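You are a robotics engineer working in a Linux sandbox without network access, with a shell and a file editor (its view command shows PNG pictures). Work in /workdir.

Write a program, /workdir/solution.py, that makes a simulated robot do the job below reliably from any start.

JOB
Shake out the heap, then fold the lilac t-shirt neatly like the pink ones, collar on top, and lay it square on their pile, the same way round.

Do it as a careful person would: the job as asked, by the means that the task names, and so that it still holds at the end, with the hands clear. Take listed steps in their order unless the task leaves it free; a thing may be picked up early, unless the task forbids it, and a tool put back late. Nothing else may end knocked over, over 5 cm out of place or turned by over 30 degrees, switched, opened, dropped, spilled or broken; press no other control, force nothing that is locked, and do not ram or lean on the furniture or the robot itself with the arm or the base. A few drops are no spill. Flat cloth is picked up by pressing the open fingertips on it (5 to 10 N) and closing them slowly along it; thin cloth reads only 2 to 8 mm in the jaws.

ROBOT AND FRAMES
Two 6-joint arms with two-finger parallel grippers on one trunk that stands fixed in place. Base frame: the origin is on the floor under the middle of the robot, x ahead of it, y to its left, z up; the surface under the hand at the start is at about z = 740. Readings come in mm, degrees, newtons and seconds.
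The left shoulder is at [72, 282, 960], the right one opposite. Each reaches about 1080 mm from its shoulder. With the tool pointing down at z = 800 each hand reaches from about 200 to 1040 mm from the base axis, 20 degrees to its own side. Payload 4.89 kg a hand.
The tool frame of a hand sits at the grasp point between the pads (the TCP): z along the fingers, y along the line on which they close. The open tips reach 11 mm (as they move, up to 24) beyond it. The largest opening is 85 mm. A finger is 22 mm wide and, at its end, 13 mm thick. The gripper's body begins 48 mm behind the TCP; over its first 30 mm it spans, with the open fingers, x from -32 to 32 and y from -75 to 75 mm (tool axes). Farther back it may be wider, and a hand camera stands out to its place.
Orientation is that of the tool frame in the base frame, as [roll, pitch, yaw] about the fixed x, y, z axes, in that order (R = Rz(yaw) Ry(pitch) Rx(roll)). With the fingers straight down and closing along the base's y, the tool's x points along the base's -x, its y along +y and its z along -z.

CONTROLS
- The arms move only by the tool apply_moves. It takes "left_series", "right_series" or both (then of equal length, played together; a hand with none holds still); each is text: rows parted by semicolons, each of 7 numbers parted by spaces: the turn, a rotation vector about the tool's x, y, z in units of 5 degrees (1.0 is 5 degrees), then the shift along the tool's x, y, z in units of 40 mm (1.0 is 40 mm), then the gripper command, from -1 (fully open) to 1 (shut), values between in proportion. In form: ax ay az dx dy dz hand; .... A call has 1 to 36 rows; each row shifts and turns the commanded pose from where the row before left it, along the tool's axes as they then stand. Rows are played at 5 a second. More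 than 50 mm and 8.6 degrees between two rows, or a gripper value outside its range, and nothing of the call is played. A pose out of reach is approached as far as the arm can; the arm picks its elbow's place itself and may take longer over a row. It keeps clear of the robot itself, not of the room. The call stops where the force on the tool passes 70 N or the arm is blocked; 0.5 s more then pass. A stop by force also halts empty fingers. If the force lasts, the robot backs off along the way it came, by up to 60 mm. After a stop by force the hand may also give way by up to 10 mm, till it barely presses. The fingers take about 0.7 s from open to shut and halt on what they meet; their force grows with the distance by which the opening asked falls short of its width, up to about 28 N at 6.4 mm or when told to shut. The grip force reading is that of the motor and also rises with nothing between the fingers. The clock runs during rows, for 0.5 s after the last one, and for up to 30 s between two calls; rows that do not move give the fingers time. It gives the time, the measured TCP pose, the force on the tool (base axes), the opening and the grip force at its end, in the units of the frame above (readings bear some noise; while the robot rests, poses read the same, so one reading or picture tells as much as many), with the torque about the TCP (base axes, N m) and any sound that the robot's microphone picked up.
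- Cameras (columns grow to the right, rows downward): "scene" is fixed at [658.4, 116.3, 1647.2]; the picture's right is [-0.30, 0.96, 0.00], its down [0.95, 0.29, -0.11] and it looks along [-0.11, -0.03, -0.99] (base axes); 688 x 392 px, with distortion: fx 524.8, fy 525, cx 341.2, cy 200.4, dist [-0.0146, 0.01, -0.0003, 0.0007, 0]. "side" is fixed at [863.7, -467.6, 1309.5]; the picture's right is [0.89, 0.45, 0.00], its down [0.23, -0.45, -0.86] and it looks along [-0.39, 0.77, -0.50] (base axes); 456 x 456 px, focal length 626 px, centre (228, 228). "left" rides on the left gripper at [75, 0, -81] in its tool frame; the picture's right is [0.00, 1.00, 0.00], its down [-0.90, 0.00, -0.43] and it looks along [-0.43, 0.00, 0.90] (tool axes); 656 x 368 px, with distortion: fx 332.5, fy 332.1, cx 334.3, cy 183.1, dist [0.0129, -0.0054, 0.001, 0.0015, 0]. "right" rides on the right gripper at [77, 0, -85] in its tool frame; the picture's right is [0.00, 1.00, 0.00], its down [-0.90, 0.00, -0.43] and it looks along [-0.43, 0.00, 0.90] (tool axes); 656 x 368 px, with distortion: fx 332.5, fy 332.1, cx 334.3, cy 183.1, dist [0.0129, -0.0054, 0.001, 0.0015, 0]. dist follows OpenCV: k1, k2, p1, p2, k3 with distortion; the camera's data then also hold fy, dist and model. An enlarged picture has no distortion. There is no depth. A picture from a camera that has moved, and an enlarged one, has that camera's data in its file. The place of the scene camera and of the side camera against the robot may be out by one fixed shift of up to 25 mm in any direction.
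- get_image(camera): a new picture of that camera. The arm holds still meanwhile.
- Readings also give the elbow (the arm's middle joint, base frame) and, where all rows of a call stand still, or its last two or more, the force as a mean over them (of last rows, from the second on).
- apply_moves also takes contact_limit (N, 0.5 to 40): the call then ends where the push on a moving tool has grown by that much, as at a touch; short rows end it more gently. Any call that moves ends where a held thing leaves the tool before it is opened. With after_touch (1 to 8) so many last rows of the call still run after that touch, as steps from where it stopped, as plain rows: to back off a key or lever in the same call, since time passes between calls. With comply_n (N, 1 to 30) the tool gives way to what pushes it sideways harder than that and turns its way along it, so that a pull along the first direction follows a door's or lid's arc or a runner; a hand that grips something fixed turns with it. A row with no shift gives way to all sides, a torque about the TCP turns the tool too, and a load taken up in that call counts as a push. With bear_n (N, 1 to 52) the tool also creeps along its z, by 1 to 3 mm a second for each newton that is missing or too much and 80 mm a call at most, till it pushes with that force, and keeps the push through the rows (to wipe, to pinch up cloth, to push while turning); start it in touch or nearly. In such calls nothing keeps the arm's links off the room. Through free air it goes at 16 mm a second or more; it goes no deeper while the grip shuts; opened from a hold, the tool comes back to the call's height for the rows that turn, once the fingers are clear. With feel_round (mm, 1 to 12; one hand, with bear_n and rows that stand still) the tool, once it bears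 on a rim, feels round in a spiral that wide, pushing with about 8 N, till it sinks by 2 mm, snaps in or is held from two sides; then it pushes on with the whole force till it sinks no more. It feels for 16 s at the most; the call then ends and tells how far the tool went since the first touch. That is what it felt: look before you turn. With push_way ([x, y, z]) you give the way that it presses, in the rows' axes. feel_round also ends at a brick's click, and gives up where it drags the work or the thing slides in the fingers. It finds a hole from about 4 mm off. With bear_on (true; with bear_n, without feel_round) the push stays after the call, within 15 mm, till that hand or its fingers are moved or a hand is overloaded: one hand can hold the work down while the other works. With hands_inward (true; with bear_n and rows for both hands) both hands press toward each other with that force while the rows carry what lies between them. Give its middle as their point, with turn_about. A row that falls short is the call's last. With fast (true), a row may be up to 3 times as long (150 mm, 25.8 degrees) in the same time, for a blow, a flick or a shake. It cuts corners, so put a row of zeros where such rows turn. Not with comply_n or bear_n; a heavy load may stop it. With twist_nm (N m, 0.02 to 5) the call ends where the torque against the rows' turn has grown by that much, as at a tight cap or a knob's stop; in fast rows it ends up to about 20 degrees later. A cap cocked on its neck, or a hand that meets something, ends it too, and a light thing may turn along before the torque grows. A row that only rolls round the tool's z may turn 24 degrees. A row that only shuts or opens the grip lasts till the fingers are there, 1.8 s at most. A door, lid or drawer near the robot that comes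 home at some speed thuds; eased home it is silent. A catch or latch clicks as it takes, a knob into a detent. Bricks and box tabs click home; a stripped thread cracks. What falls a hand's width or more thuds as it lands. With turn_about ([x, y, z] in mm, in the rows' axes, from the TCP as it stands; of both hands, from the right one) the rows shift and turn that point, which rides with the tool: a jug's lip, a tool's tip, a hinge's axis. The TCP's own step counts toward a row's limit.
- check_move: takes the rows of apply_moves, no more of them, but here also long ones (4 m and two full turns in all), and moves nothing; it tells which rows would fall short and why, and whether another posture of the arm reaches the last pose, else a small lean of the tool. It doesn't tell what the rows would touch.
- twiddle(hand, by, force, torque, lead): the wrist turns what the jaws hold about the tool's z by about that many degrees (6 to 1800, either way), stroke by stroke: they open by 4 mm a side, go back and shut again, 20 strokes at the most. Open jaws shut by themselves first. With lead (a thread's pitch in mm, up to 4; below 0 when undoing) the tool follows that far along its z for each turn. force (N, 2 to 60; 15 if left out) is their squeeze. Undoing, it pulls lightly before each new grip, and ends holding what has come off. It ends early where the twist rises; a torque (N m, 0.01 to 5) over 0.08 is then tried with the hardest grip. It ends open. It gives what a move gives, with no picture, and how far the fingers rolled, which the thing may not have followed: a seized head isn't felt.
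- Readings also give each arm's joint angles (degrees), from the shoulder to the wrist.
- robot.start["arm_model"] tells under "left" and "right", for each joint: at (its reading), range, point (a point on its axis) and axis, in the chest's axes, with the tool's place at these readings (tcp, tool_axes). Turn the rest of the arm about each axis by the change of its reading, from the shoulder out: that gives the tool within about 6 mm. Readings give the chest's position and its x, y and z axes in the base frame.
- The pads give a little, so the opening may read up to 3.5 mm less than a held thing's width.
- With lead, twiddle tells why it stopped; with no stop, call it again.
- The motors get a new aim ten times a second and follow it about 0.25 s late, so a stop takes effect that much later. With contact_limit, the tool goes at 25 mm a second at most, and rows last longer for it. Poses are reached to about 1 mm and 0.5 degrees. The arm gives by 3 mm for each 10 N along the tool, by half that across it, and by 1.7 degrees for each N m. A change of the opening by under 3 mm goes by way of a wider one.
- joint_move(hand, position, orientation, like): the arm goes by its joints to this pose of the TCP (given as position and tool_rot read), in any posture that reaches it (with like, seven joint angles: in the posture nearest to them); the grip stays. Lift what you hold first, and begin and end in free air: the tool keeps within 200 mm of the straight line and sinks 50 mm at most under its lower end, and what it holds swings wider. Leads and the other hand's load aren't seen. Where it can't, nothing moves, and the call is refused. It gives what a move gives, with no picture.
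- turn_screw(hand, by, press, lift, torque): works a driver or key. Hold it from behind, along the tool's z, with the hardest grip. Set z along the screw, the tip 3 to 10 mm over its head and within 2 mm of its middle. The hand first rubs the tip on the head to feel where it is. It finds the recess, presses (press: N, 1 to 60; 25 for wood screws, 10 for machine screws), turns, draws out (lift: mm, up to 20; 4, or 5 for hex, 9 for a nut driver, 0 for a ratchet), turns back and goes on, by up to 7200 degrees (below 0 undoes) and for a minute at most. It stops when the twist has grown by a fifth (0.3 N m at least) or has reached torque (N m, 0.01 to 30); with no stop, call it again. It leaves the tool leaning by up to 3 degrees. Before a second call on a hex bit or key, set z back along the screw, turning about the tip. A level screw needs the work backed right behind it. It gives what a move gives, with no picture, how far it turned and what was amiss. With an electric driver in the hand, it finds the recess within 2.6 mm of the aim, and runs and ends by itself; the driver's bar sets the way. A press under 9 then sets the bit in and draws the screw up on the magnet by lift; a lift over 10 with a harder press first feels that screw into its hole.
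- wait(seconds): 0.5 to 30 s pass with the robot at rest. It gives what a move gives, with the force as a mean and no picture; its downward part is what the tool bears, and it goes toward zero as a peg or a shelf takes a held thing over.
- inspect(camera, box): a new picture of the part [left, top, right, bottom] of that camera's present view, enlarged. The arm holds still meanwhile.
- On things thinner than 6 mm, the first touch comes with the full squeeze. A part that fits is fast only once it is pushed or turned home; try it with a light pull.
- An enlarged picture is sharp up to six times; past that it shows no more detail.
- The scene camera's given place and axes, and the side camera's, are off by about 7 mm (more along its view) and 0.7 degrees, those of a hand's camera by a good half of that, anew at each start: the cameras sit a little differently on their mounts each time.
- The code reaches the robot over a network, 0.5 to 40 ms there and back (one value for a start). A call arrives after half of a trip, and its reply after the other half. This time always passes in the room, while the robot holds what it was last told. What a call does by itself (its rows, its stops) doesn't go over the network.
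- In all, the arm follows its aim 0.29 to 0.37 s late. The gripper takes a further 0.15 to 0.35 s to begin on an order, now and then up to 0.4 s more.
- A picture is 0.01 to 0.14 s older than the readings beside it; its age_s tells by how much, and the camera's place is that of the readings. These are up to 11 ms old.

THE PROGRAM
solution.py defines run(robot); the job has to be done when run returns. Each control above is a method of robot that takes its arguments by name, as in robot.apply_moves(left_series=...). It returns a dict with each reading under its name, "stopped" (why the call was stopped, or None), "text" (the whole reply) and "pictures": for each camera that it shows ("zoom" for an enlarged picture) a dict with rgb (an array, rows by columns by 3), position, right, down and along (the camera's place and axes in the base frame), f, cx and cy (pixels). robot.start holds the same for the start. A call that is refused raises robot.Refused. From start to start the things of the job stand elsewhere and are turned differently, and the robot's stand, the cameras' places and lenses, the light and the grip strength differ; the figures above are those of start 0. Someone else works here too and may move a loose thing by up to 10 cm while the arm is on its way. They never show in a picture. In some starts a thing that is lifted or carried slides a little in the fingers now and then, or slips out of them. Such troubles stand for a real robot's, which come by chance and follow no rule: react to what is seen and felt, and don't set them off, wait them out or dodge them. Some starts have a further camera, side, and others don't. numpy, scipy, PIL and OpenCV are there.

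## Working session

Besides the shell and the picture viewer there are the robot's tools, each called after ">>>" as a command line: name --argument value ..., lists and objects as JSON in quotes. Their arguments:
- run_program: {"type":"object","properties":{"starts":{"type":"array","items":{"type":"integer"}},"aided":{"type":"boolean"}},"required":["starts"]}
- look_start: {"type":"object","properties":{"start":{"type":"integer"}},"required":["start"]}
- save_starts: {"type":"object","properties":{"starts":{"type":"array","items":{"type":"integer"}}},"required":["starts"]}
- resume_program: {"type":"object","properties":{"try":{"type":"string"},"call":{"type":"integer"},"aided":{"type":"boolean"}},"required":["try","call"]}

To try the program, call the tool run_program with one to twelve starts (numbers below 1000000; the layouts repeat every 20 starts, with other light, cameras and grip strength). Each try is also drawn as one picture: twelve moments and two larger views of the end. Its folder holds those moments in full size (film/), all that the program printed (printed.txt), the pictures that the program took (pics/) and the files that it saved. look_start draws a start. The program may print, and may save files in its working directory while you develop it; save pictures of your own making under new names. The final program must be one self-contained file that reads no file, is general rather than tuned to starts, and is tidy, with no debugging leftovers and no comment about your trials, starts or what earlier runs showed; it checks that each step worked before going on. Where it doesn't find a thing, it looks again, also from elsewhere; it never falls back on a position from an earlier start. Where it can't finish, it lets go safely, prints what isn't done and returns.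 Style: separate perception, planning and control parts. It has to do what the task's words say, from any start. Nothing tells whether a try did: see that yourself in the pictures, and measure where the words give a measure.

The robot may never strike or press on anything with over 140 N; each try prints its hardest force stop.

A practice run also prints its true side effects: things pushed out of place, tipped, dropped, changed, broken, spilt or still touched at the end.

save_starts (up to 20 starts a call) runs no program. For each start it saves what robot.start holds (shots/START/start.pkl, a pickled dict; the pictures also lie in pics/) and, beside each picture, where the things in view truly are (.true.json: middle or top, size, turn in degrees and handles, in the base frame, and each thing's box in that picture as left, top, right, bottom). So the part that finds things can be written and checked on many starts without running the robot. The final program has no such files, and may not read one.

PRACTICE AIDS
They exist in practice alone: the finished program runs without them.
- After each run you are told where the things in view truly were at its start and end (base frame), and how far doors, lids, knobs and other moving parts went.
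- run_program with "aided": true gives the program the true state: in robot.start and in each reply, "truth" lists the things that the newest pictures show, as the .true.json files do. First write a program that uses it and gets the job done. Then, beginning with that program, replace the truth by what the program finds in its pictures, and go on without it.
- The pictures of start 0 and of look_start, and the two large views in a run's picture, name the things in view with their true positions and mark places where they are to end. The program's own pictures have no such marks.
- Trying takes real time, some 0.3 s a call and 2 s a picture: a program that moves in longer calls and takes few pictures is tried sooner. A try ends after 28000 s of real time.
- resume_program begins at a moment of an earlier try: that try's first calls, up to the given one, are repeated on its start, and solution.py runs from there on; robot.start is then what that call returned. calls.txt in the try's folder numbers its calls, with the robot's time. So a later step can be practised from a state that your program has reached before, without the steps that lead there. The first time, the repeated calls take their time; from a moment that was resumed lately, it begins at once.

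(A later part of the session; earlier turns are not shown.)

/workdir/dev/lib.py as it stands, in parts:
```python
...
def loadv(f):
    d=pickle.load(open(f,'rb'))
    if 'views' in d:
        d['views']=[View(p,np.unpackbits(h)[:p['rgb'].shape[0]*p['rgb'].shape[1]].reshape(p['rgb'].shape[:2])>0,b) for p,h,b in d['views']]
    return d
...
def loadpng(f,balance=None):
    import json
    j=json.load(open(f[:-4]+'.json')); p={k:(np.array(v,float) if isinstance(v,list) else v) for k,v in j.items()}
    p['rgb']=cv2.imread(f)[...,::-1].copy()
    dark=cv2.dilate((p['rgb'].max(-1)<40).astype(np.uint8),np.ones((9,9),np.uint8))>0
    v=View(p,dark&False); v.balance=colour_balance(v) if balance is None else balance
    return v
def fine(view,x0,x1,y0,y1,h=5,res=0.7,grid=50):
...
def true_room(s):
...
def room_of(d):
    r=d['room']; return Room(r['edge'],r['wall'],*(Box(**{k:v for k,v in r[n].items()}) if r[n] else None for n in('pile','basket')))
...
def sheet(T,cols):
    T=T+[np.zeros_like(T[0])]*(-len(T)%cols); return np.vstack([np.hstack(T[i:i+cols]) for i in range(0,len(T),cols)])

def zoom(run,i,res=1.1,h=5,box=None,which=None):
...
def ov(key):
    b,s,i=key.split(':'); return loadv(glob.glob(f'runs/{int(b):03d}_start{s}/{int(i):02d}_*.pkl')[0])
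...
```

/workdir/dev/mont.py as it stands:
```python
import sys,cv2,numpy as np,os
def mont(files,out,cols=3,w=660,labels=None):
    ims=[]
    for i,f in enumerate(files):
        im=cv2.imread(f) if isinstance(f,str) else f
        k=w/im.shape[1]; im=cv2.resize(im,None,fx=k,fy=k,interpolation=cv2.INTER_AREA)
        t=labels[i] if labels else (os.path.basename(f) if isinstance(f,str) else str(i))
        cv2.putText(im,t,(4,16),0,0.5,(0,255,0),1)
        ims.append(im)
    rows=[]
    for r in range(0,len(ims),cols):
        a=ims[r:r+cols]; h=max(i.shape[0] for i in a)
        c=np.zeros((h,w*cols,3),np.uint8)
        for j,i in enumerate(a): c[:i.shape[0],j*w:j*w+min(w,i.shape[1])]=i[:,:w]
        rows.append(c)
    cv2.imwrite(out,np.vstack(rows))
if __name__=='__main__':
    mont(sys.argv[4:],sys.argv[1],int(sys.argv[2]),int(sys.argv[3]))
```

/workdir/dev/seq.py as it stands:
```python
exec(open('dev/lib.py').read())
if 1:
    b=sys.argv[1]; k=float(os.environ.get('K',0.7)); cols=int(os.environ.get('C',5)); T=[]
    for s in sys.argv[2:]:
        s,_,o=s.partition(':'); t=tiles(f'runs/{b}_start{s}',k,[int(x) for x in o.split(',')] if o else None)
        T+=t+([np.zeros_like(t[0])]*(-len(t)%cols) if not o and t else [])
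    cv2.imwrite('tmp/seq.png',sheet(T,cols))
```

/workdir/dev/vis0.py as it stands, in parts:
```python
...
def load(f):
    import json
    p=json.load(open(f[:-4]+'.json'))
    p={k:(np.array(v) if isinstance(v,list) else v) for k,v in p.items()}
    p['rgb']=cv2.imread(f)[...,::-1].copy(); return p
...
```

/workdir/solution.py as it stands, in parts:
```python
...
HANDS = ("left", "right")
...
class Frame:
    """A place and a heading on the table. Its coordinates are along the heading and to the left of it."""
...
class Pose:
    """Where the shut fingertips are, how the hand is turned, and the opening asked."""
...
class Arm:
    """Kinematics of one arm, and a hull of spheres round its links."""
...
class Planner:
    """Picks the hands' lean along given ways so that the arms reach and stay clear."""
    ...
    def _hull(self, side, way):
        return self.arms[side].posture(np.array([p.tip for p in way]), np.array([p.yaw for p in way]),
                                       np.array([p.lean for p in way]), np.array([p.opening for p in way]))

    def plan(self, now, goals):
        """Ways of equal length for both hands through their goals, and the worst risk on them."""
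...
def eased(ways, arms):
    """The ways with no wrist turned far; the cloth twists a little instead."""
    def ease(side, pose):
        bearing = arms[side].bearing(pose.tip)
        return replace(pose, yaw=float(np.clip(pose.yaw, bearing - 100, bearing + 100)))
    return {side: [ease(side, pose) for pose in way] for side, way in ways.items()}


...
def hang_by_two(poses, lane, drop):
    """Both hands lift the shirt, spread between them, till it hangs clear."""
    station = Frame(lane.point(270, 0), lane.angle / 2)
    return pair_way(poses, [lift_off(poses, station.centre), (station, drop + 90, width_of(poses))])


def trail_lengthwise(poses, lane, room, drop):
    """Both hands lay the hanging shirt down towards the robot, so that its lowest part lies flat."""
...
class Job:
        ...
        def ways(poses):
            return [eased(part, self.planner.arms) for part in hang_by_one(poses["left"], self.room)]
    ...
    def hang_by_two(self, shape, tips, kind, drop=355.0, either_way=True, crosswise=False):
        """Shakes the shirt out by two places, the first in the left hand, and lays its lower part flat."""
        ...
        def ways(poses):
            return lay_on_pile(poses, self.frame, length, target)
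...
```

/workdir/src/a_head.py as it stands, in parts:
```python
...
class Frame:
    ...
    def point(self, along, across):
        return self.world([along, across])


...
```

View /workdir/runs/011_start7/film.png

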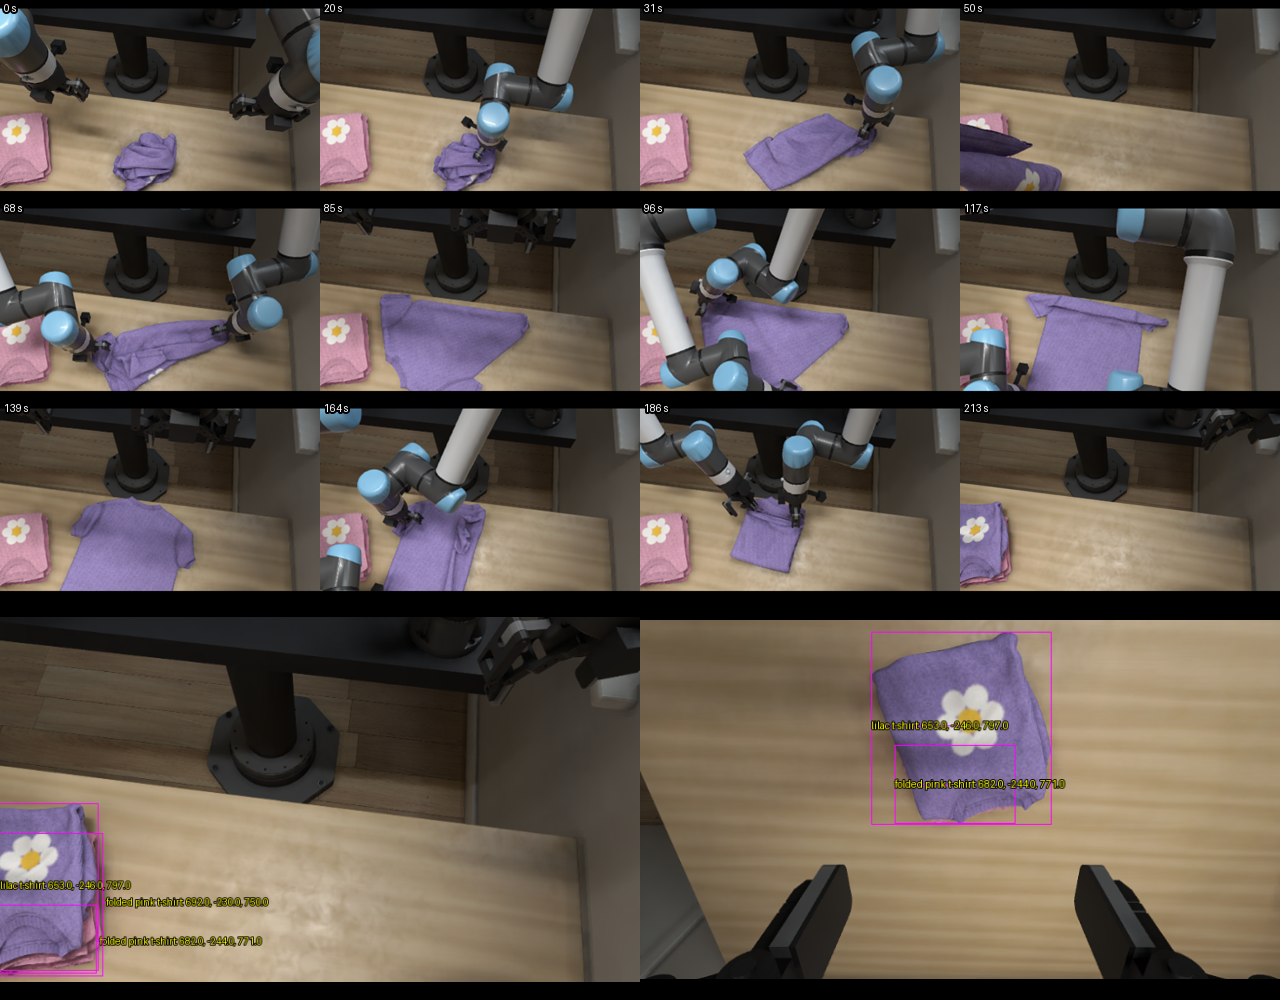

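```bash
cd /workdir; for s in 1 5 6 7 9 14 18; do echo == $s; grep -E "CHECK|SETTLE|!!|start_over" runs/011_start$s/log.txt | cut -c1-200; done
```

```text
== 1
[1478] CHECK check_first_side True L [95, 95, 94, 94, 95, 96, 94, 95, 96, 97] R [191, 208, 206, 212, 171, 171, 170, 167, 161, 161] ends [474, 474, 474, 476, 476, 477, 480] area 125612
[1624] CHECK check_second_side True L [108, 107, 106, 105, 106, 107, 105, 105, 109, 108] R [106, 106, 105, 106, 106, 108, 110, 107, 106, 104] ends [478, 471, 470, 471, 472, 473, 475] area 98468
[1842] CHECK check_bundle True L [109, 109, 111, 111, 111, 111] R [107, 110, 109, 113, 112, 110] ends [241, 241, 241, 239, 238, 237, 235] area 49372
[2150] CHECK check_bundle True L [104, 112, 112, 114, 106, 97] R [112, 111, 107, 107, 105, 102] ends [231, 230, 230, 230, 233, 238, 235] area 47004
[2375] SETTLE False aim [10, -3]
[2380] CHECK check_bundle False L [124, 128, 119, 112, 106, 98] R [121, 117, 114, 111, 108, 109] ends [217, 216, 217, 219, 222, 226, 226] area 48168
[2380] SETTLE True aim [10, -3]
== 5
[1791] CHECK check_first_side True L [103, 106, 105, 103, 105, 105, 105, 105, 103, 99] R [169, 183, 179, 187, 167, 171, 173, 173, 171, 171] ends [474, 474, 477, 478, 478, 481, 485] area 126668
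[1979] CHECK check_second_side True L [101, 104, 103, 102, 103, 103, 105, 106, 102, 101] R [102, 103, 102, 102, 102, 105, 107, 106, 103, 100] ends [475, 476, 474, 473, 474, 475, 479] area 94996
[2165] CHECK check_bundle True L [104, 105, 107, 107, 105, 106] R [105, 104, 105, 108, 106, 105] ends [225, 226, 227, 228, 227, 225, 224] area 44916
[2386] CHECK check_bundle True L [107, 105, 103, 103, 100, 99] R [106, 104, 105, 102, 100, 96] ends [226, 228, 228, 229, 231, 232, 230] area 45860
[2507] SETTLE False aim [12, -1]
[2510] CHECK check_bundle True L [113, 110, 108, 106, 102, 101] R [111, 111, 110, 106, 101, 97] ends [233, 231, 235, 236, 235, 236, 233] area 47992
[2510] SETTLE True aim [12, -1]
== 6
[1474] CHECK check_first_side True L [104, 102, 100, 99, 100, 101, 102, 107, 106, 104] R [172, 198, 202, 208, 167, 166, 165, 169, 173, 171] ends [472, 470, 469, 467, 468, 469, 469] area 126984
[1588] CHECK check_second_side True L [104, 102, 99, 99, 101, 103, 105, 110, 109, 107] R [101, 102, 100, 101, 102, 104, 105, 108, 108, 106] ends [480, 473, 467, 464, 465, 466, 465] area 95208
[1805] CHECK check_bundle True L [104, 103, 105, 105, 106, 104] R [104, 103, 105, 105, 105, 104] ends [233, 233, 231, 229, 229, 227, 225] area 46168
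[2128] CHECK check_bundle True L [106, 107, 104, 102, 99, 96] R [108, 107, 103, 101, 101, 99] ends [234, 235, 234, 237, 239, 237, 235] area 46108
[2331] SETTLE False aim [10, 5]
[2340] CHECK check_bundle True L [108, 106, 105, 103, 101, 101] R [108, 106, 104, 102, 103, 101] ends [229, 228, 228, 228, 230, 230, 230] area 45624
[2340] SETTLE True aim [10, 5]
== 7
[1532] CHECK check_first_side True L [91, 91, 87, 86, 87, 88, 88, 86, 85, 84] R [175, 204, 209, 218, 171, 172, 172, 173, 172, 173] ends [475, 475, 473, 473, 474, 479, 485] area 122992
[1647] CHECK check_second_side True L [104, 103, 101, 101, 102, 104, 102, 101, 100, 100] R [102, 103, 102, 103, 102, 103, 103, 103, 101, 99] ends [477, 474, 471, 467, 467, 467, 481] area 94616
[1856] CHECK check_bundle True L [100, 104, 104, 101, 100, 101] R [103, 103, 102, 101, 102, 101] ends [243, 242, 242, 240, 240, 238, 236] area 47288
[2189] CHECK check_bundle True L [106, 103, 100, 99, 100, 99] R [94, 106, 106, 103, 97, 94] ends [237, 239, 241, 244, 248, 251, 246] area 46108
[2189] SETTLE True aim [0, 0]
== 9
[1025] !! hang_by_hem Unreachable the arms cannot get at the cloth there
[1025] !! hang_by_hem Unreachable the arms cannot get at the cloth there
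[1663] CHECK check_first_side True L [112, 112, 110, 108, 108, 108, 102, 103, 103, 100] R [191, 197, 199, 167, 168, 170, 172, 174, 173, 171] ends [475, 475, 475, 472, 473, 477, 482] area 131280
[1809] CHECK check_second_side True L [102, 103, 103, 102, 102, 103, 99, 99, 100, 99] R [104, 104, 102, 102, 103, 100, 100, 98, 99, 101] ends [481, 480, 479, 474, 474, 477, 480] area 94644
[2053] CHECK check_bundle True L [107, 106, 105, 103, 102, 101] R [109, 105, 101, 101, 103, 104] ends [231, 230, 228, 227, 226, 224, 224] area 45968
[2321] CHECK check_bundle True L [107, 109, 106, 103, 99, 99] R [107, 110, 104, 100, 98, 95] ends [228, 229, 227, 225, 241, 242, 244] area 45472
[2501] SETTLE False aim [7, -2]
[2505] CHECK check_bundle True L [112, 119, 115, 108, 103, 101] R [117, 113, 107, 106, 102, 95] ends [227, 225, 231, 235, 243, 245, 238] area 48244
[2505] SETTLE True aim [7, -2]
== 14
[1325] CHECK check_first_side True L [101, 100, 97, 96, 99, 99, 102, 103, 102, 100] R [183, 200, 211, 210, 173, 172, 177, 177, 176, 174] ends [481, 479, 479, 479, 481, 482, 484] area 130908
[1494] CHECK check_second_side True L [102, 100, 99, 99, 100, 101, 105, 106, 105, 100] R [101, 101, 100, 101, 100, 100, 105, 104, 103, 103] ends [485, 483, 479, 479, 479, 480, 483] area 95700
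[1697] CHECK check_bundle True L [101, 102, 101, 103, 100, 98] R [102, 102, 102, 103, 100, 99] ends [239, 240, 241, 241, 241, 238, 238] area 46696
[2058] CHECK check_bundle True L [106, 106, 103, 102, 99, 96] R [106, 107, 103, 100, 98, 96] ends [236, 238, 239, 243, 248, 245, 245] area 46920
[2289] SETTLE False aim [10, 1]
[2297] CHECK check_bundle True L [108, 108, 107, 103, 100, 98] R [110, 106, 104, 104, 101, 97] ends [237, 235, 235, 234, 237, 240, 237] area 46916
[2297] SETTLE True aim [10, 1]
== 18
[1451] CHECK check_first_side True L [95, 94, 92, 91, 93, 91, 89, 90, 91, 89] R [186, 190, 186, 193, 168, 167, 167, 164, 162, 160] ends [469, 469, 470, 467, 469, 471, 474] area 120188
[1596] CHECK check_second_side True L [110, 109, 108, 107, 109, 109, 107, 108, 110, 108] R [110, 110, 106, 106, 108, 109, 111, 110, 108, 107] ends [480, 472, 473, 472, 468, 469, 473] area 100056
[1784] CHECK check_bundle True L [114, 108, 108, 108, 109, 108] R [110, 110, 108, 110, 108, 107] ends [228, 229, 228, 228, 227, 224, 221] area 47168
[2130] CHECK check_bundle True L [111, 111, 110, 106, 104, 102] R [112, 110, 107, 104, 102, 100] ends [224, 225, 225, 230, 233, 234, 233] area 46648
[2335] SETTLE False aim [11, -3]
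[2340] CHECK check_bundle False L [126, 120, 109, 105, 104, 104] R [124, 116, 110, 108, 106, 101] ends [222, 220, 220, 222, 222, 220, 216] area 47440
[2340] SETTLE True aim [11, -3]
```

```bash
cd /workdir; for s in 1 5 6 7 9 14 18; do ls runs/011_start$s/*.pkl | tail -3 | xargs -n1 basename | tr '\n' ' '; echo; done; python3 - <<'E'
exec(open('dev/lib.py').read())
T=[]
for s in (1,5,6,7,9,14,18):
    run=f'runs/011_start{s}'; fs=sorted(glob.glob(run+'/*.pkl'))
    idx=[int(os.path.basename(f)[:2]) for f in fs if loadv(f)['stage']==4]
    for i in idx[:2]:
        t=zoom(run,i,1.15,55,'pile'); d=loadv(glob.glob(f'{run}/{i:02d}_*.pkl')[0]); r=room_of(d); c=r.pile.centre
        P=np.array([r.pile.point(a*r.pile.length/2,b*r.pile.width/2) for a,b in((1,1),(1,-1),(-1,-1),(-1,1))])
        Q=np.c_[(c[1]+190-P[:,1])/1.15,(c[0]+190-P[:,0])/1.15].astype(int); cv2.polylines(t,[Q],True,(0,255,0),1)
        T.append(t)
cv2.imwrite('tmp/zoom.png',sheet(T,5))
E
```

```text
09_ov.pkl 10_ov.pkl 11_ov.pkl 
10_ov.pkl 11_ov.pkl 12_ov.pkl 
09_ov.pkl 10_ov.pkl 11_ov.pkl 
08_ov.pkl 09_ov.pkl 10_ov.pkl 
10_ov.pkl 11_ov.pkl 12_ov.pkl 
09_ov.pkl 10_ov.pkl 11_ov.pkl 
09_ov.pkl 10_ov.pkl 11_ov.pkl 
```

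View /workdir/tmp/zoom.png

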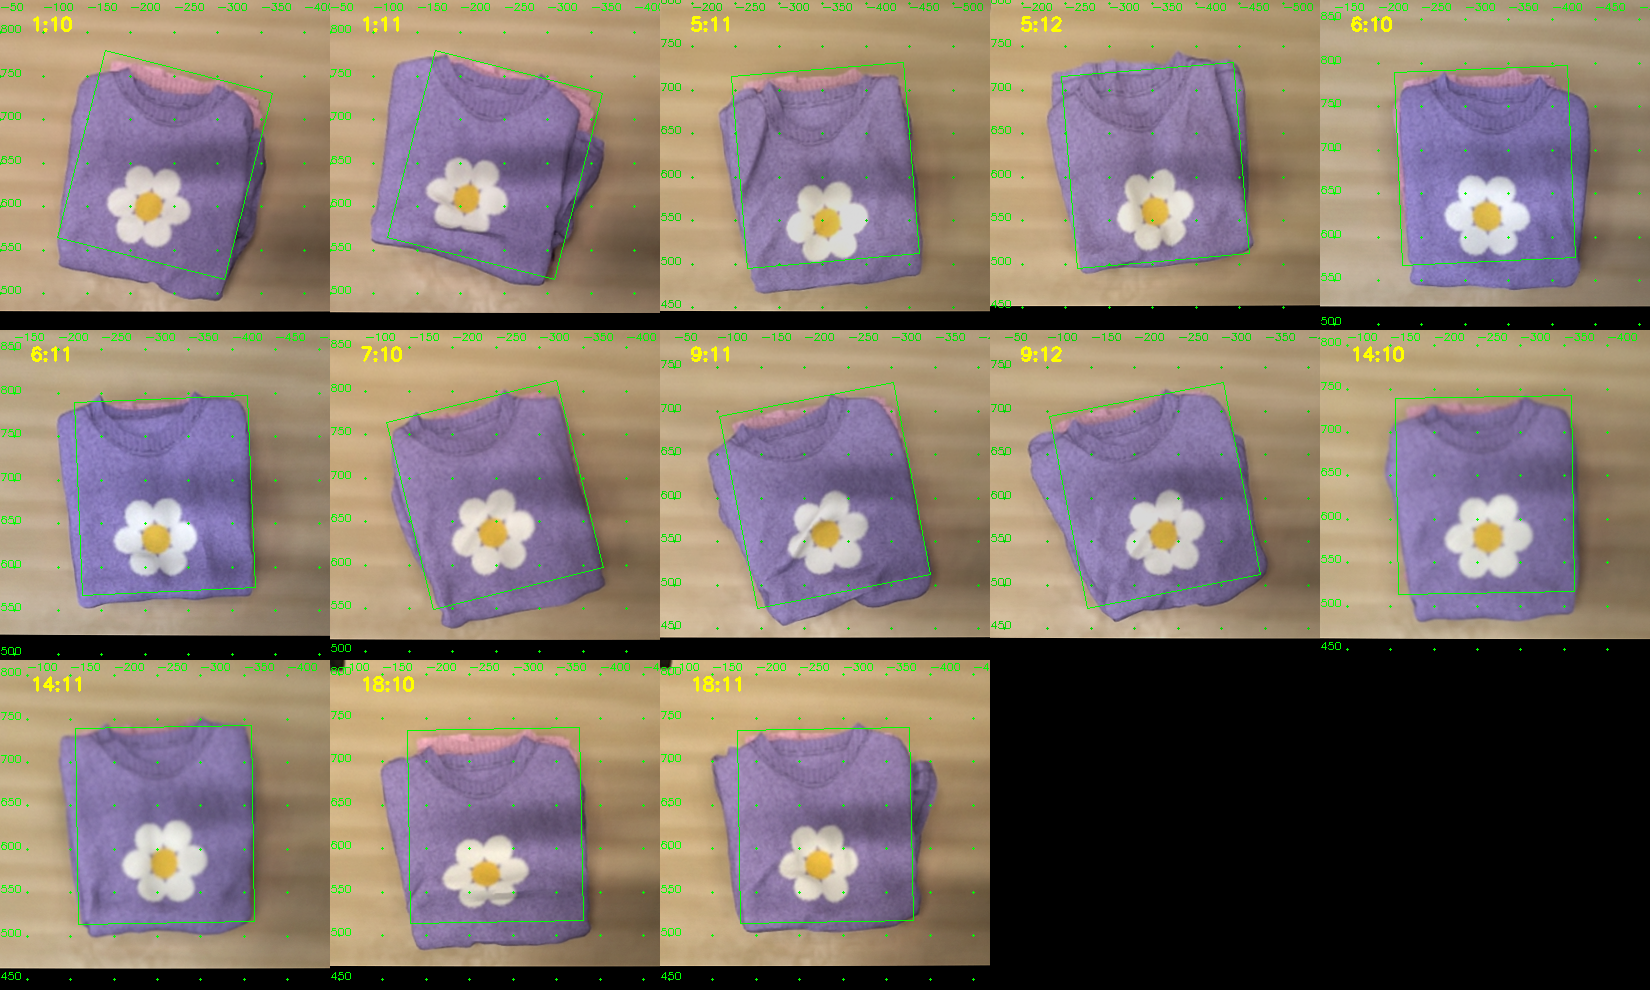

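```bash
cd /workdir; K=0.62 C=7 python3 dev/seq.py 011 0 2 3; for s in 1 5 6 7 9 14 18; do grep "stage 3" runs/011_start$s/log.txt | tail -1; done
```

```text
[1842] stage 3 area 49372 flower 0 pile [648, -240] -14.3 [221, 198] lane [440, 192]
[2165] stage 3 area 44916 flower 0 pile [614, -353] 4.8 [221, 199] lane [407, 58]
[1805] stage 3 area 46168 flower 0 pile [683, -323] 2.4 [222, 200] lane [439, 84]
[1856] stage 3 area 47288 flower 0 pile [680, -249] 14.0 [222, 201] lane [449, 138]
[2053] stage 3 area 45968 flower 0 pile [603, -223] 11.1 [225, 203] lane [357, 181]
[1697] stage 3 area 46696 flower 0 pile [628, -259] 0.8 [226, 203] lane [393, 153]
[1784] stage 3 area 47168 flower 0 pile [627, -279] 1.0 [222, 199] lane [437, 141]
```

View /workdir/tmp/seq.png

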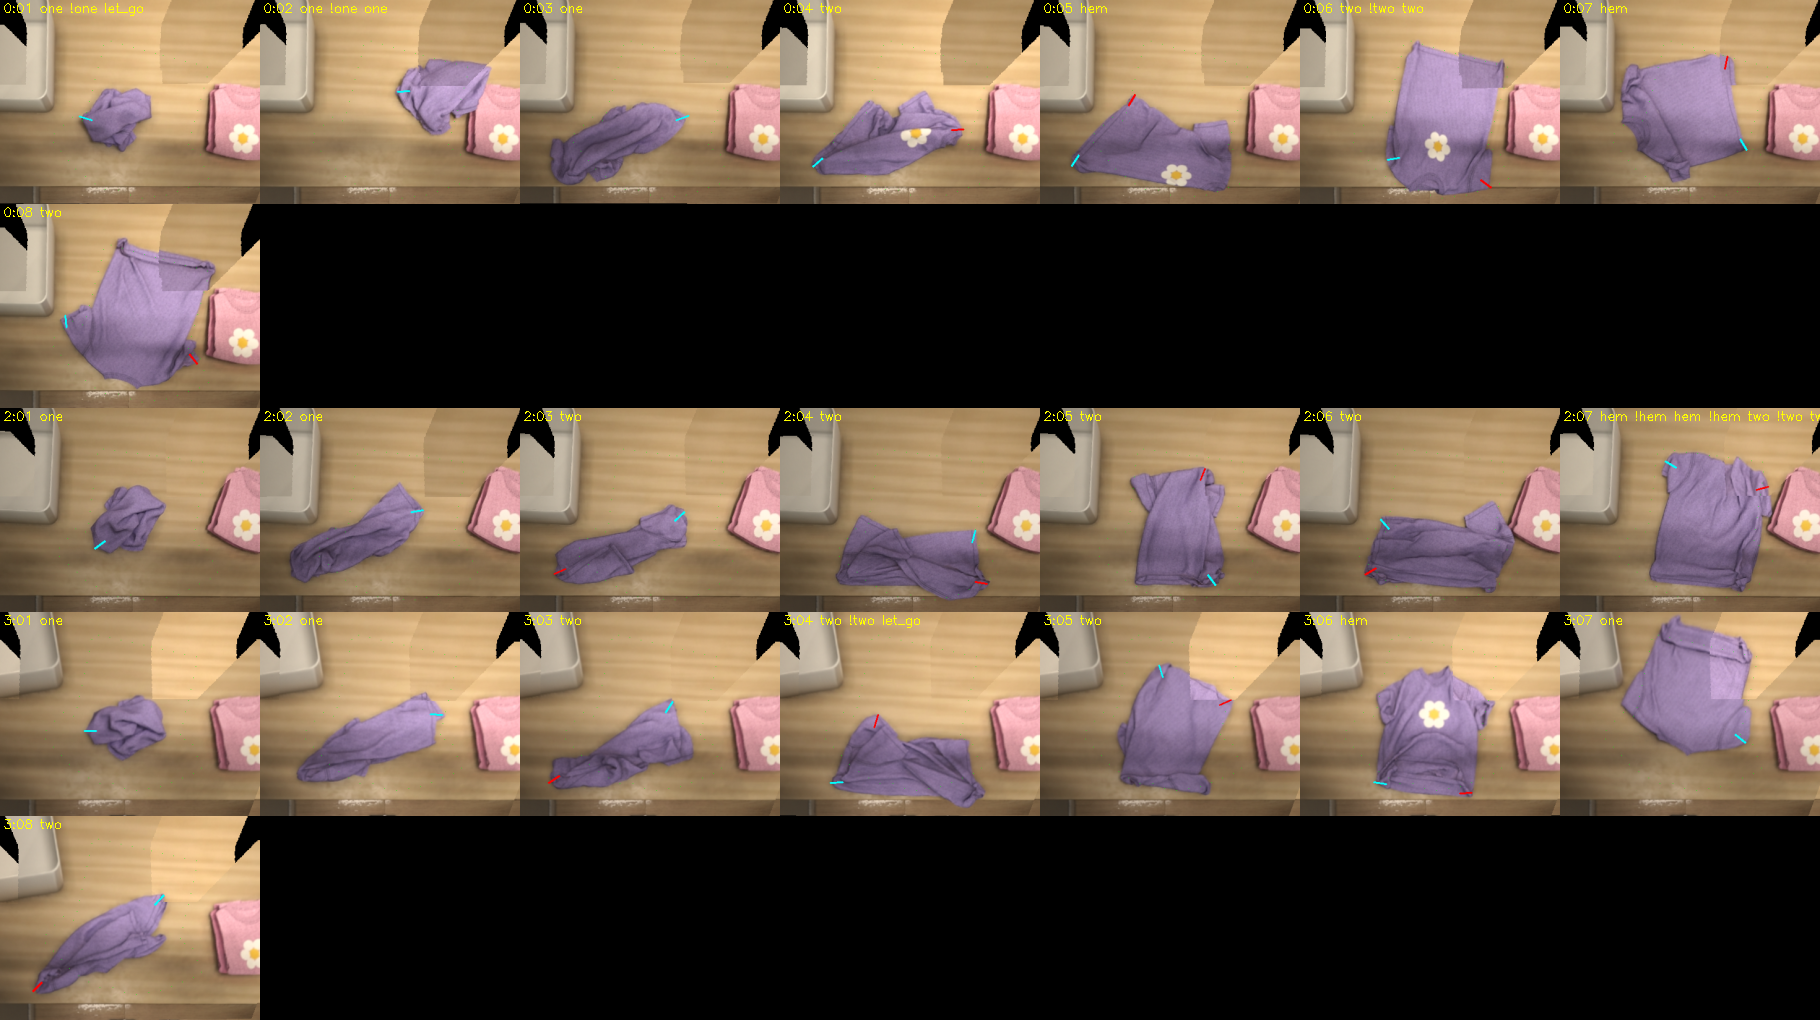

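```bash
cd /workdir; K=0.58 C=8 python3 dev/seq.py 011 11 16 1:1,2,3,4,5,6,7,8 5:1,2,3,4,5,6,7,8 6:1,2,3,4,5,6,7,8 9:1,2,3,4,5,6,7,8; grep -B12 -A8 "passed its limit" runs/011_start3/log.txt | cut -c1-260 | head -40
```

```text
[ 750] #68 t=83.8 (+2.1, 4s) 7 rows {'fast': True} | L [498, 364, 1224] f[1, 0, 1] o85.0 g0 | R [449, -244, 1181] f[0, 0, -1] o84.7 g0
[ 755] #72 t=86.2 (+2.4, 1s) 5 rows {'fast': True} | L [429, 267, 1255] f[0, -1, 0] o85.0 g0 | R [428, -2, 1252] f[0, 0, 0] o84.7 g0
[ 757] dump 04_ov
[ 758] stage 0 area 85388 flower 0 pile [551, -245] 4.1 [220, 199] lane [387, 174]
[ 760] >> hang_by_two ('two', 400.0)
[ 764] #76 t=91.3 (+5.1, 2s) 5 rows {'fast': True} | L [412, 360, 826] f[1, 0, 1] o40.2 g0 | R [600, 231, 828] f[0, 0, -1] o40.4 g0
[ 764] PINCH {'left': ([403, 360, 744], 5, [-24, -2], 40), 'right': ([602, 232, 740], 75, [0, 0], 40)}
[ 770] #78 t=92.4 (+1.1, 7s) 2 rows  | L [411, 361, 770] f[0, 2, 5] o40.2 g0 | R [602, 232, 768] f[-1, 0, 1] o40.4 g0
[ 823] #79 t=95.6 (+3.2, 53s) 10 rows {'bear_n': 6.0} | L [413, 346, 770] f[0, 2, 6] o3.1 g29 | R [586, 237, 766] f[-1, 0, 10] o5.5 g10
[ 860] #81 t=97.6 (+2.0, 33s) 6 rows {'fast': True} | L [662, 224, 1250] f[0, -1, 0] o3.1 g29 | R [638, 11, 1251] f[0, 0, 0] o4.3 g29
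[ 881] #82 t=99.6 (+2.0, 21s) 27 rows {'contact_limit': 2.5} | L [666, 246, 1251] f[-1, -1, -1] o3.1 g28 | R [635, -16, 1250] f[0, 2, 0] o4.3 g29 stopped in row 6 (left hand): the force on the tool changed by as much as was asked; the commanded pose now lies o
[ 910] #83 t=101.8 (+2.2, 28s) 8 rows {'fast': True} | L [665, 248, 1249] f[-1, -2, -1] o3.1 g29 | R [636, -16, 1250] f[1, 3, 0] o4.3 g29
[ 970] #85 t=105.4 (+3.6, 58s) 13 rows {'fast': True} | L [422, 265, 789] f[0, -2, 0] o3.1 g28 | R [389, 15, 790] f[0, 2, 1] o4.3 g29 stops so far: 1, the hardest at 70 N stopped in row 13 (left hand): the force on the tool passed its limit at 70 N (the readin
[ 970] !! hang_by_two Trouble a move stopped: stopped in row 13 (left hand): the force on the tool passed its limit at 70 N (the readings are from after the stop); the commanded pose is now the measured one
[ 970] >> let_go
[ 990] #86 t=107.2 (+1.8, 20s) 3 rows  | L [429, 254, 827] f[0, 0, 0] o44.9 g0 | R [388, 15, 828] f[0, 0, -1] o45.2 g0 stops so far: 1, the hardest at 70 N
[ 998] #88 t=109.3 (+2.1, 7s) 7 rows {'fast': True} | L [498, 363, 1222] f[1, -2, 0] o84.7 g0 | R [449, -246, 1185] f[0, -1, 0] o85.1 g0 stops so far: 1, the hardest at 70 N
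[1002] #92 t=111.4 (+2.1, 1s) 5 rows {'fast': True} | L [427, 268, 1257] f[0, 0, 0] o84.7 g0 | R [428, -4, 1254] f[0, -1, 0] o85.1 g0 stops so far: 1, the hardest at 70 N
[1005] dump 05_ov
[1005] stage 0 area 102344 flower 0 pile [550, -246] 5.5 [220, 198] lane [387, 174]
[1006] >> hang_by_two ('low', 440.0)
[1009] #96 t=116.8 (+5.4, 2s) 9 rows {'fast': True} | L [761, 149, 820] f[0, 0, 1] o40.1 g0 | R [659, -54, 821] f[0, 1, 0] o39.7 g0 stops so far: 1, the hardest at 70 N
```

View /workdir/tmp/seq.png

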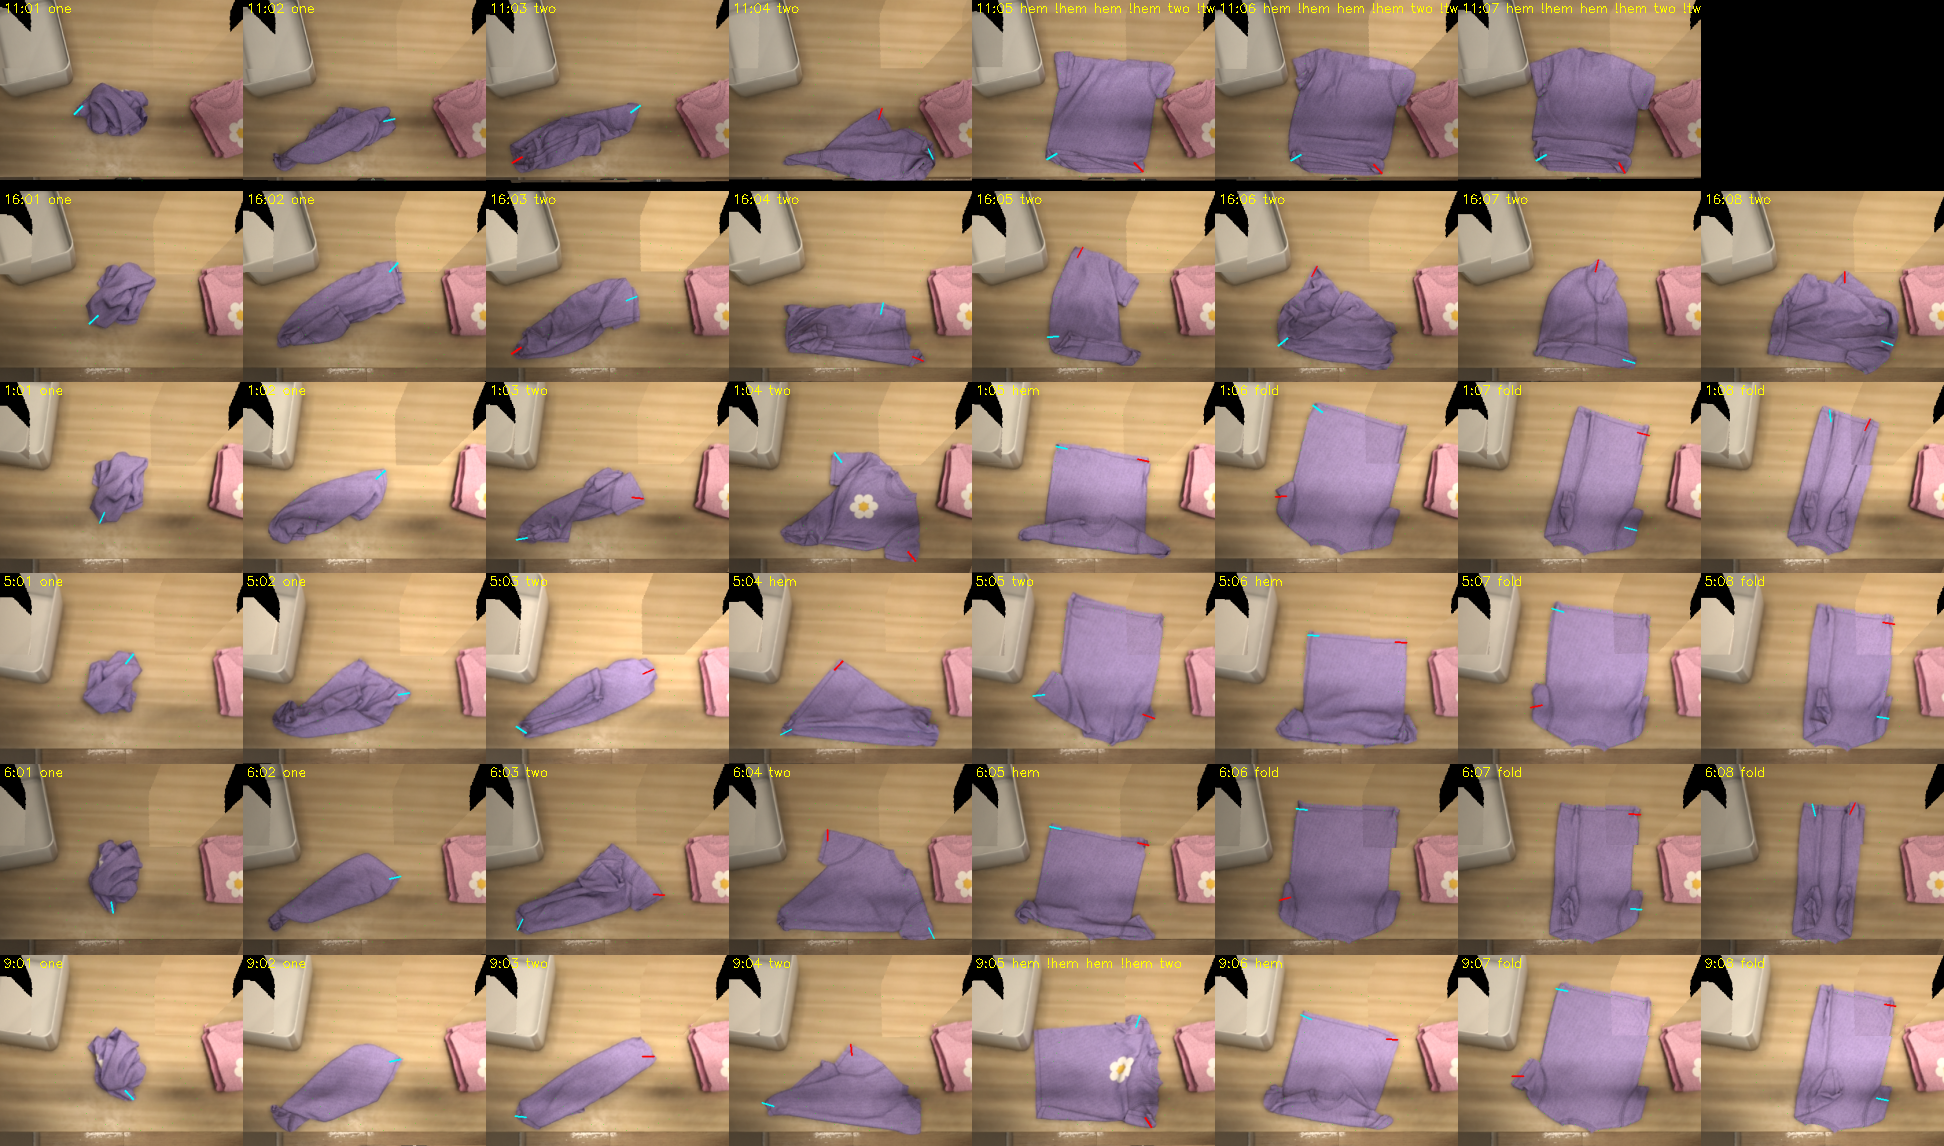

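```bash
cd /workdir; ls runs/011_start3 runs/011_start3/film; sed -n 84,87p runs/011_start3/calls.txt | cut -c1-2500
```

```text
runs/011_start3:
01_ov.pkl
02_ov.pkl
03_ov.pkl
04_ov.pkl
05_ov.pkl
06_ov.pkl
07_ov.pkl
08_ov.pkl
calls.txt
film
film.png
log.txt
pics
printed.txt
solution.py

runs/011_start3/film:
00_0s.png
01_17s.png
02_28s.png
03_51s.png
04_69s.png
05_90s.png
06_102s.png
07_121s.png
08_144s.png
09_169s.png
10_189s.png
11_215s.png
84 102.0 s check_move
85 105.4 s apply_moves
86 107.2 s apply_moves
87 107.3 s check_move
```

View /workdir/runs/011_start3/film.png

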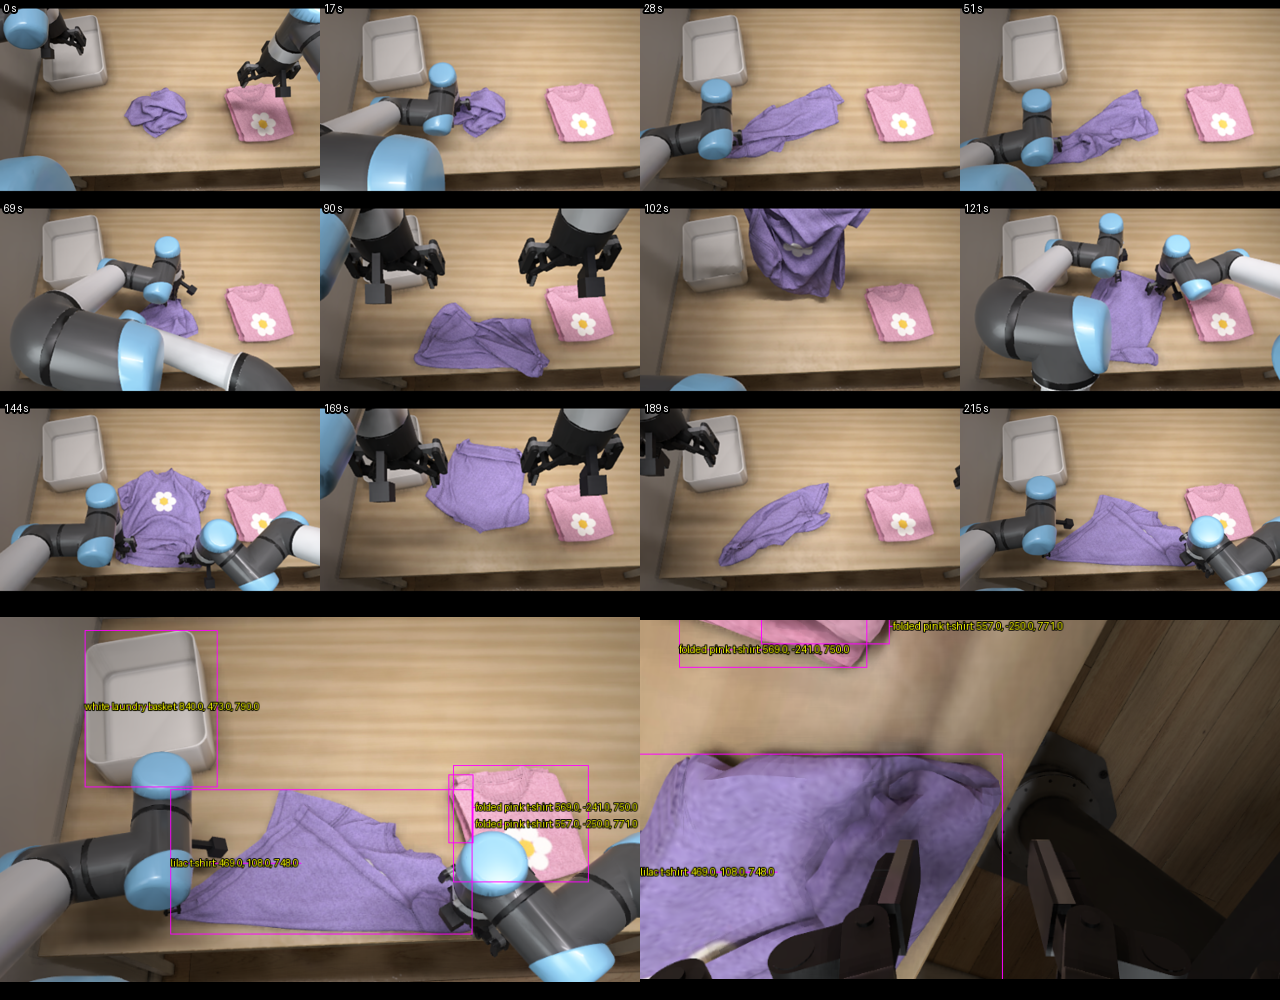

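```bash
cd /workdir; cat > tmp/t20.py <<'E'
exec(open('dev/lib.py').read())
st=pickle.load(open('shots/3/start.pkl','rb')); d=ov('11:3:4'); room=room_of(d); lane=Frame(**d['lane']); P=Planner(st,room)
print(room.edge,room.wall,lane)
poses={'left':Pose(np.array([403,346,744.]),5,np.array([-24,-2.])),'right':Pose(np.array([586,237,742.]),75)}
up=eased(hang_by_two(poses,lane,400),P.arms); ways,r=P.plan(poses,up); now={s:w[-1] for s,w in ways.items()}
for s,k in(('left',1),('right',-1)): now[s].tip=now[s].tip+[0,25*k,0]
print({s:(p.tip.round(),round(p.yaw),p.lean.round()) for s,p in now.items()})
down=eased(trail_lengthwise(now,lane,room,400),P.arms); ways,r=P.plan(now,down); print(r)
for s in HANDS:
    h=P._hull(s,ways[s])[1]
    for p,hh in zip(ways[s],h): print(s,p.tip.round(),round(p.yaw),p.lean.round(),(hh[:-4,2]-740-Arm.RADII[:-4]).min().round())
hl,hr=(P._hull(s,ways[s])[1] for s in HANDS)
for a,b in zip(hl,hr):
    g=np.linalg.norm(a[:,None]-b,axis=-1)-Arm.RADII[:,None]-Arm.RADII; print(g.min().round(),np.unravel_index(g.argmin(),g.shape))
E
python3 tmp/t20.py; grep -h "rows {'fast'" runs/011_start*/log.txt | awk '{print}' | grep -E " 7[6-9][0-9]\] " | cut -c1-170 | shuf -n 14 --random-source=solution.py
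```

```text
347.0 634.0 Frame(centre=array([387.        , 174.34329446]), angle=np.float64(-12.5))
{'left': (array([ 662.,  247., 1230.]), -60, array([ 0., -0.])), 'right': (array([ 639.,  -15., 1230.]), 10, array([ 2., 10.]))}
0.014181973025809686
left [ 662.  247. 1230.] -60 [ 0. -0.] 258.0
left [ 726.  220. 1202.] -64 [0. 0.] 249.0
left [ 791.  194. 1175.] -68 [9. 3.] 245.0
left [ 715.  210. 1091.] -67 [8. 6.] 256.0
left [ 639.  227. 1007.] -65 [5. 9.] 260.0
left [563. 244. 922.] -64 [ 2. 10.] 234.0
left [487. 261. 838.] -63 [-2. 10.] 151.0
left [411. 277. 754.] -62 [-10.  17.] 65.0
right [ 639.  -15. 1230.] 10 [ 2. 10.] 252.0
right [ 686.  -39. 1202.] 6 [ 2. 10.] 248.0
right [ 734.  -63. 1175.] 2 [ 2. 10.] 243.0
right [ 664.  -47. 1091.] 3 [0. 0.] 251.0
right [ 593.  -31. 1007.] 5 [0. 0.] 256.0
right [523. -15. 922.] 6 [0. 0.] 238.0
right [452.   0. 838.] 7 [0. 0.] 154.0
right [382.  16. 754.] 8 [ 0. -0.] 70.0
156.0 (np.int64(21), np.int64(18))
155.0 (np.int64(21), np.int64(18))
143.0 (np.int64(21), np.int64(18))
124.0 (np.int64(21), np.int64(18))
122.0 (np.int64(21), np.int64(18))
119.0 (np.int64(14), np.int64(14))
122.0 (np.int64(14), np.int64(14))
100.0 (np.int64(14), np.int64(14))
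[1216] #105 t=132.2 (+3.3, 43s) 13 rows {'fast': True} | L [412, 270, 775] f[-2, -2, 0] o3.2 g29 | R [379, 11, 775] f[0, 3, 0] o3.2 g29 stops so far: 1, the hardest at 70
[ 243] #26 t=30.6 (+3.8, 69s) 15 rows {'fast': True} | L [520, 416, 771] f[1, 0, 1] o2.4 g9
[2042] #161 t=211.6 (+3.1, 49s) 12 rows {'fast': True} | L [586, 362, 777] f[0, -4, 1] o3.8 g6 | R [523, -164, 777] f[0, 4, 0] o4.6 g8
[ 780] #63 t=77.8 (+2.3, 33s) 8 rows {'fast': True} | L [586, 378, 1209] f[1, -2, 0] o3.2 g9 | R [521, -103, 1208] f[0, 3, -1] o5.4 g30
[ 815] #65 t=86.7 (+3.2, 49s) 12 rows {'fast': True} | L [468, 288, 778] f[0, -3, 2] o2.6 g29 | R [438, -149, 781] f[1, 3, 1] o3.6 g29
[1036] #85 t=113.6 (+3.7, 49s) 14 rows {'fast': True} | L [480, 426, 780] f[0, -2, 0] o4.0 g9 | R [427, -76, 779] f[0, 3, 1] o4.6 g8
[ 326] #26 t=30.9 (+4.7, 85s) 15 rows {'fast': True} | L [513, 368, 775] f[-2, 0, 1] o4.2 g36
[ 945] #85 t=107.2 (+3.3, 49s) 12 rows {'fast': True} | L [430, 390, 776] f[0, -1, 0] o2.8 g38 | R [396, -113, 781] f[0, 2, 0] o2.3 g38
[ 838] #65 t=80.7 (+2.9, 56s) 10 rows {'fast': True} | L [370, 411, 773] f[1, -2, 0] o3.2 g8 | R [331, -73, 778] f[0, 3, 0] o4.4 g30
[1473] #125 t=160.1 (+4.2, 64s) 17 rows {'fast': True} | L [868, 219, 773] f[-1, -2, 2] o4.1 g29 | R [802, -70, 770] f[0, 3, 2] o4.9 g29 stops so far: 1, the hardest at 7
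[ 689] #65 t=80.1 (+3.2, 47s) 12 rows {'fast': True} | L [423, 408, 780] f[1, -1, 0] o2.8 g38 | R [397, -124, 776] f[0, 1, 0] o2.9 g38
[ 970] #85 t=105.4 (+3.6, 58s) 13 rows {'fast': True} | L [422, 265, 789] f[0, -2, 0] o3.1 g28 | R [389, 15, 790] f[0, 2, 1] o4.3 g29 stops so far: 1, the hardest at 70 N
[ 764] #76 t=91.3 (+5.1, 2s) 5 rows {'fast': True} | L [412, 360, 826] f[1, 0, 1] o40.2 g0 | R [600, 231, 828] f[0, 0, -1] o40.4 g0
[ 541] #45 t=51.8 (+3.8, 63s) 15 rows {'fast': True} | L [373, 475, 780] f[0, 1, 1] o3.9 g29
```

```bash
cd /workdir; python3 - <<'E'
exec(open('dev/lib.py').read())
print(json.dumps(json.load(open(glob.glob('shots/7/pics/*scene.true.json')[0]))['things']))
T=[]
for s in (7,14,6):
    run=f'runs/011_start{s}'; d=ov(f'11:{s}:1'); r=room_of(d); tr=true_room(s).pile; c=r.pile.centre
    fs=sorted(f for f in glob.glob(run+'/pics/*right.png')); v=loadpng(fs[3]); 
    t=fine(v,c[0]-170,c[0]+170,c[1]-170,c[1]+170,39,0.7,50)[:485,:485].copy()
    tr.length,tr.width=244,215
    for b,col in((r.pile,(0,255,0)),(tr,(255,0,0))):
        P=np.array([b.point(a*b.length/2,k*b.width/2) for a,k in((1,1),(1,-1),(-1,-1),(-1,1))])
        Q=np.c_[(c[1]+170-P[:,1])/.7,(c[0]+170-P[:,0])/.7].astype(int); cv2.polylines(t,[Q],True,col,1)
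    T.append(t)
cv2.imwrite('tmp/zoom.png',sheet(T,3))
E
```

```text
[{"name": "lilac t-shirt", "centre": [672.0, 198.0, 770.0], "corners": [[561.0, 273.0, 755.0], [683.0, 93.0, 752.0], [789.0, 185.0, 746.0], [652.0, 296.0, 749.0]], "top_z": 828.0, "box": [242, 265, 380, 403]}, {"name": "folded pink t-shirt", "centre": [682.0, -244.0, 771.0], "size": [215.0, 244.0, 21.0], "yaw": -72.0, "tilt": 0, "foot_top_z": [761.0, 781.0], "box": [-15, 223, 103, 382]}, {"name": "folded pink t-shirt", "centre": [692.0, -230.0, 750.0], "size": [215.0, 244.0, 21.0], "yaw": -75.0, "tilt": 0, "foot_top_z": [738.0, 762.0], "box": [-15, 232, 110, 385]}, {"name": "white laundry basket", "centre": [887.0, 501.0, 790.0], "size": [300.0, 230.0, 100.0], "yaw": -169.0, "tilt": 0, "foot_top_z": [740.0, 840.0], "box": [474, 398, 582, 402]}]
```

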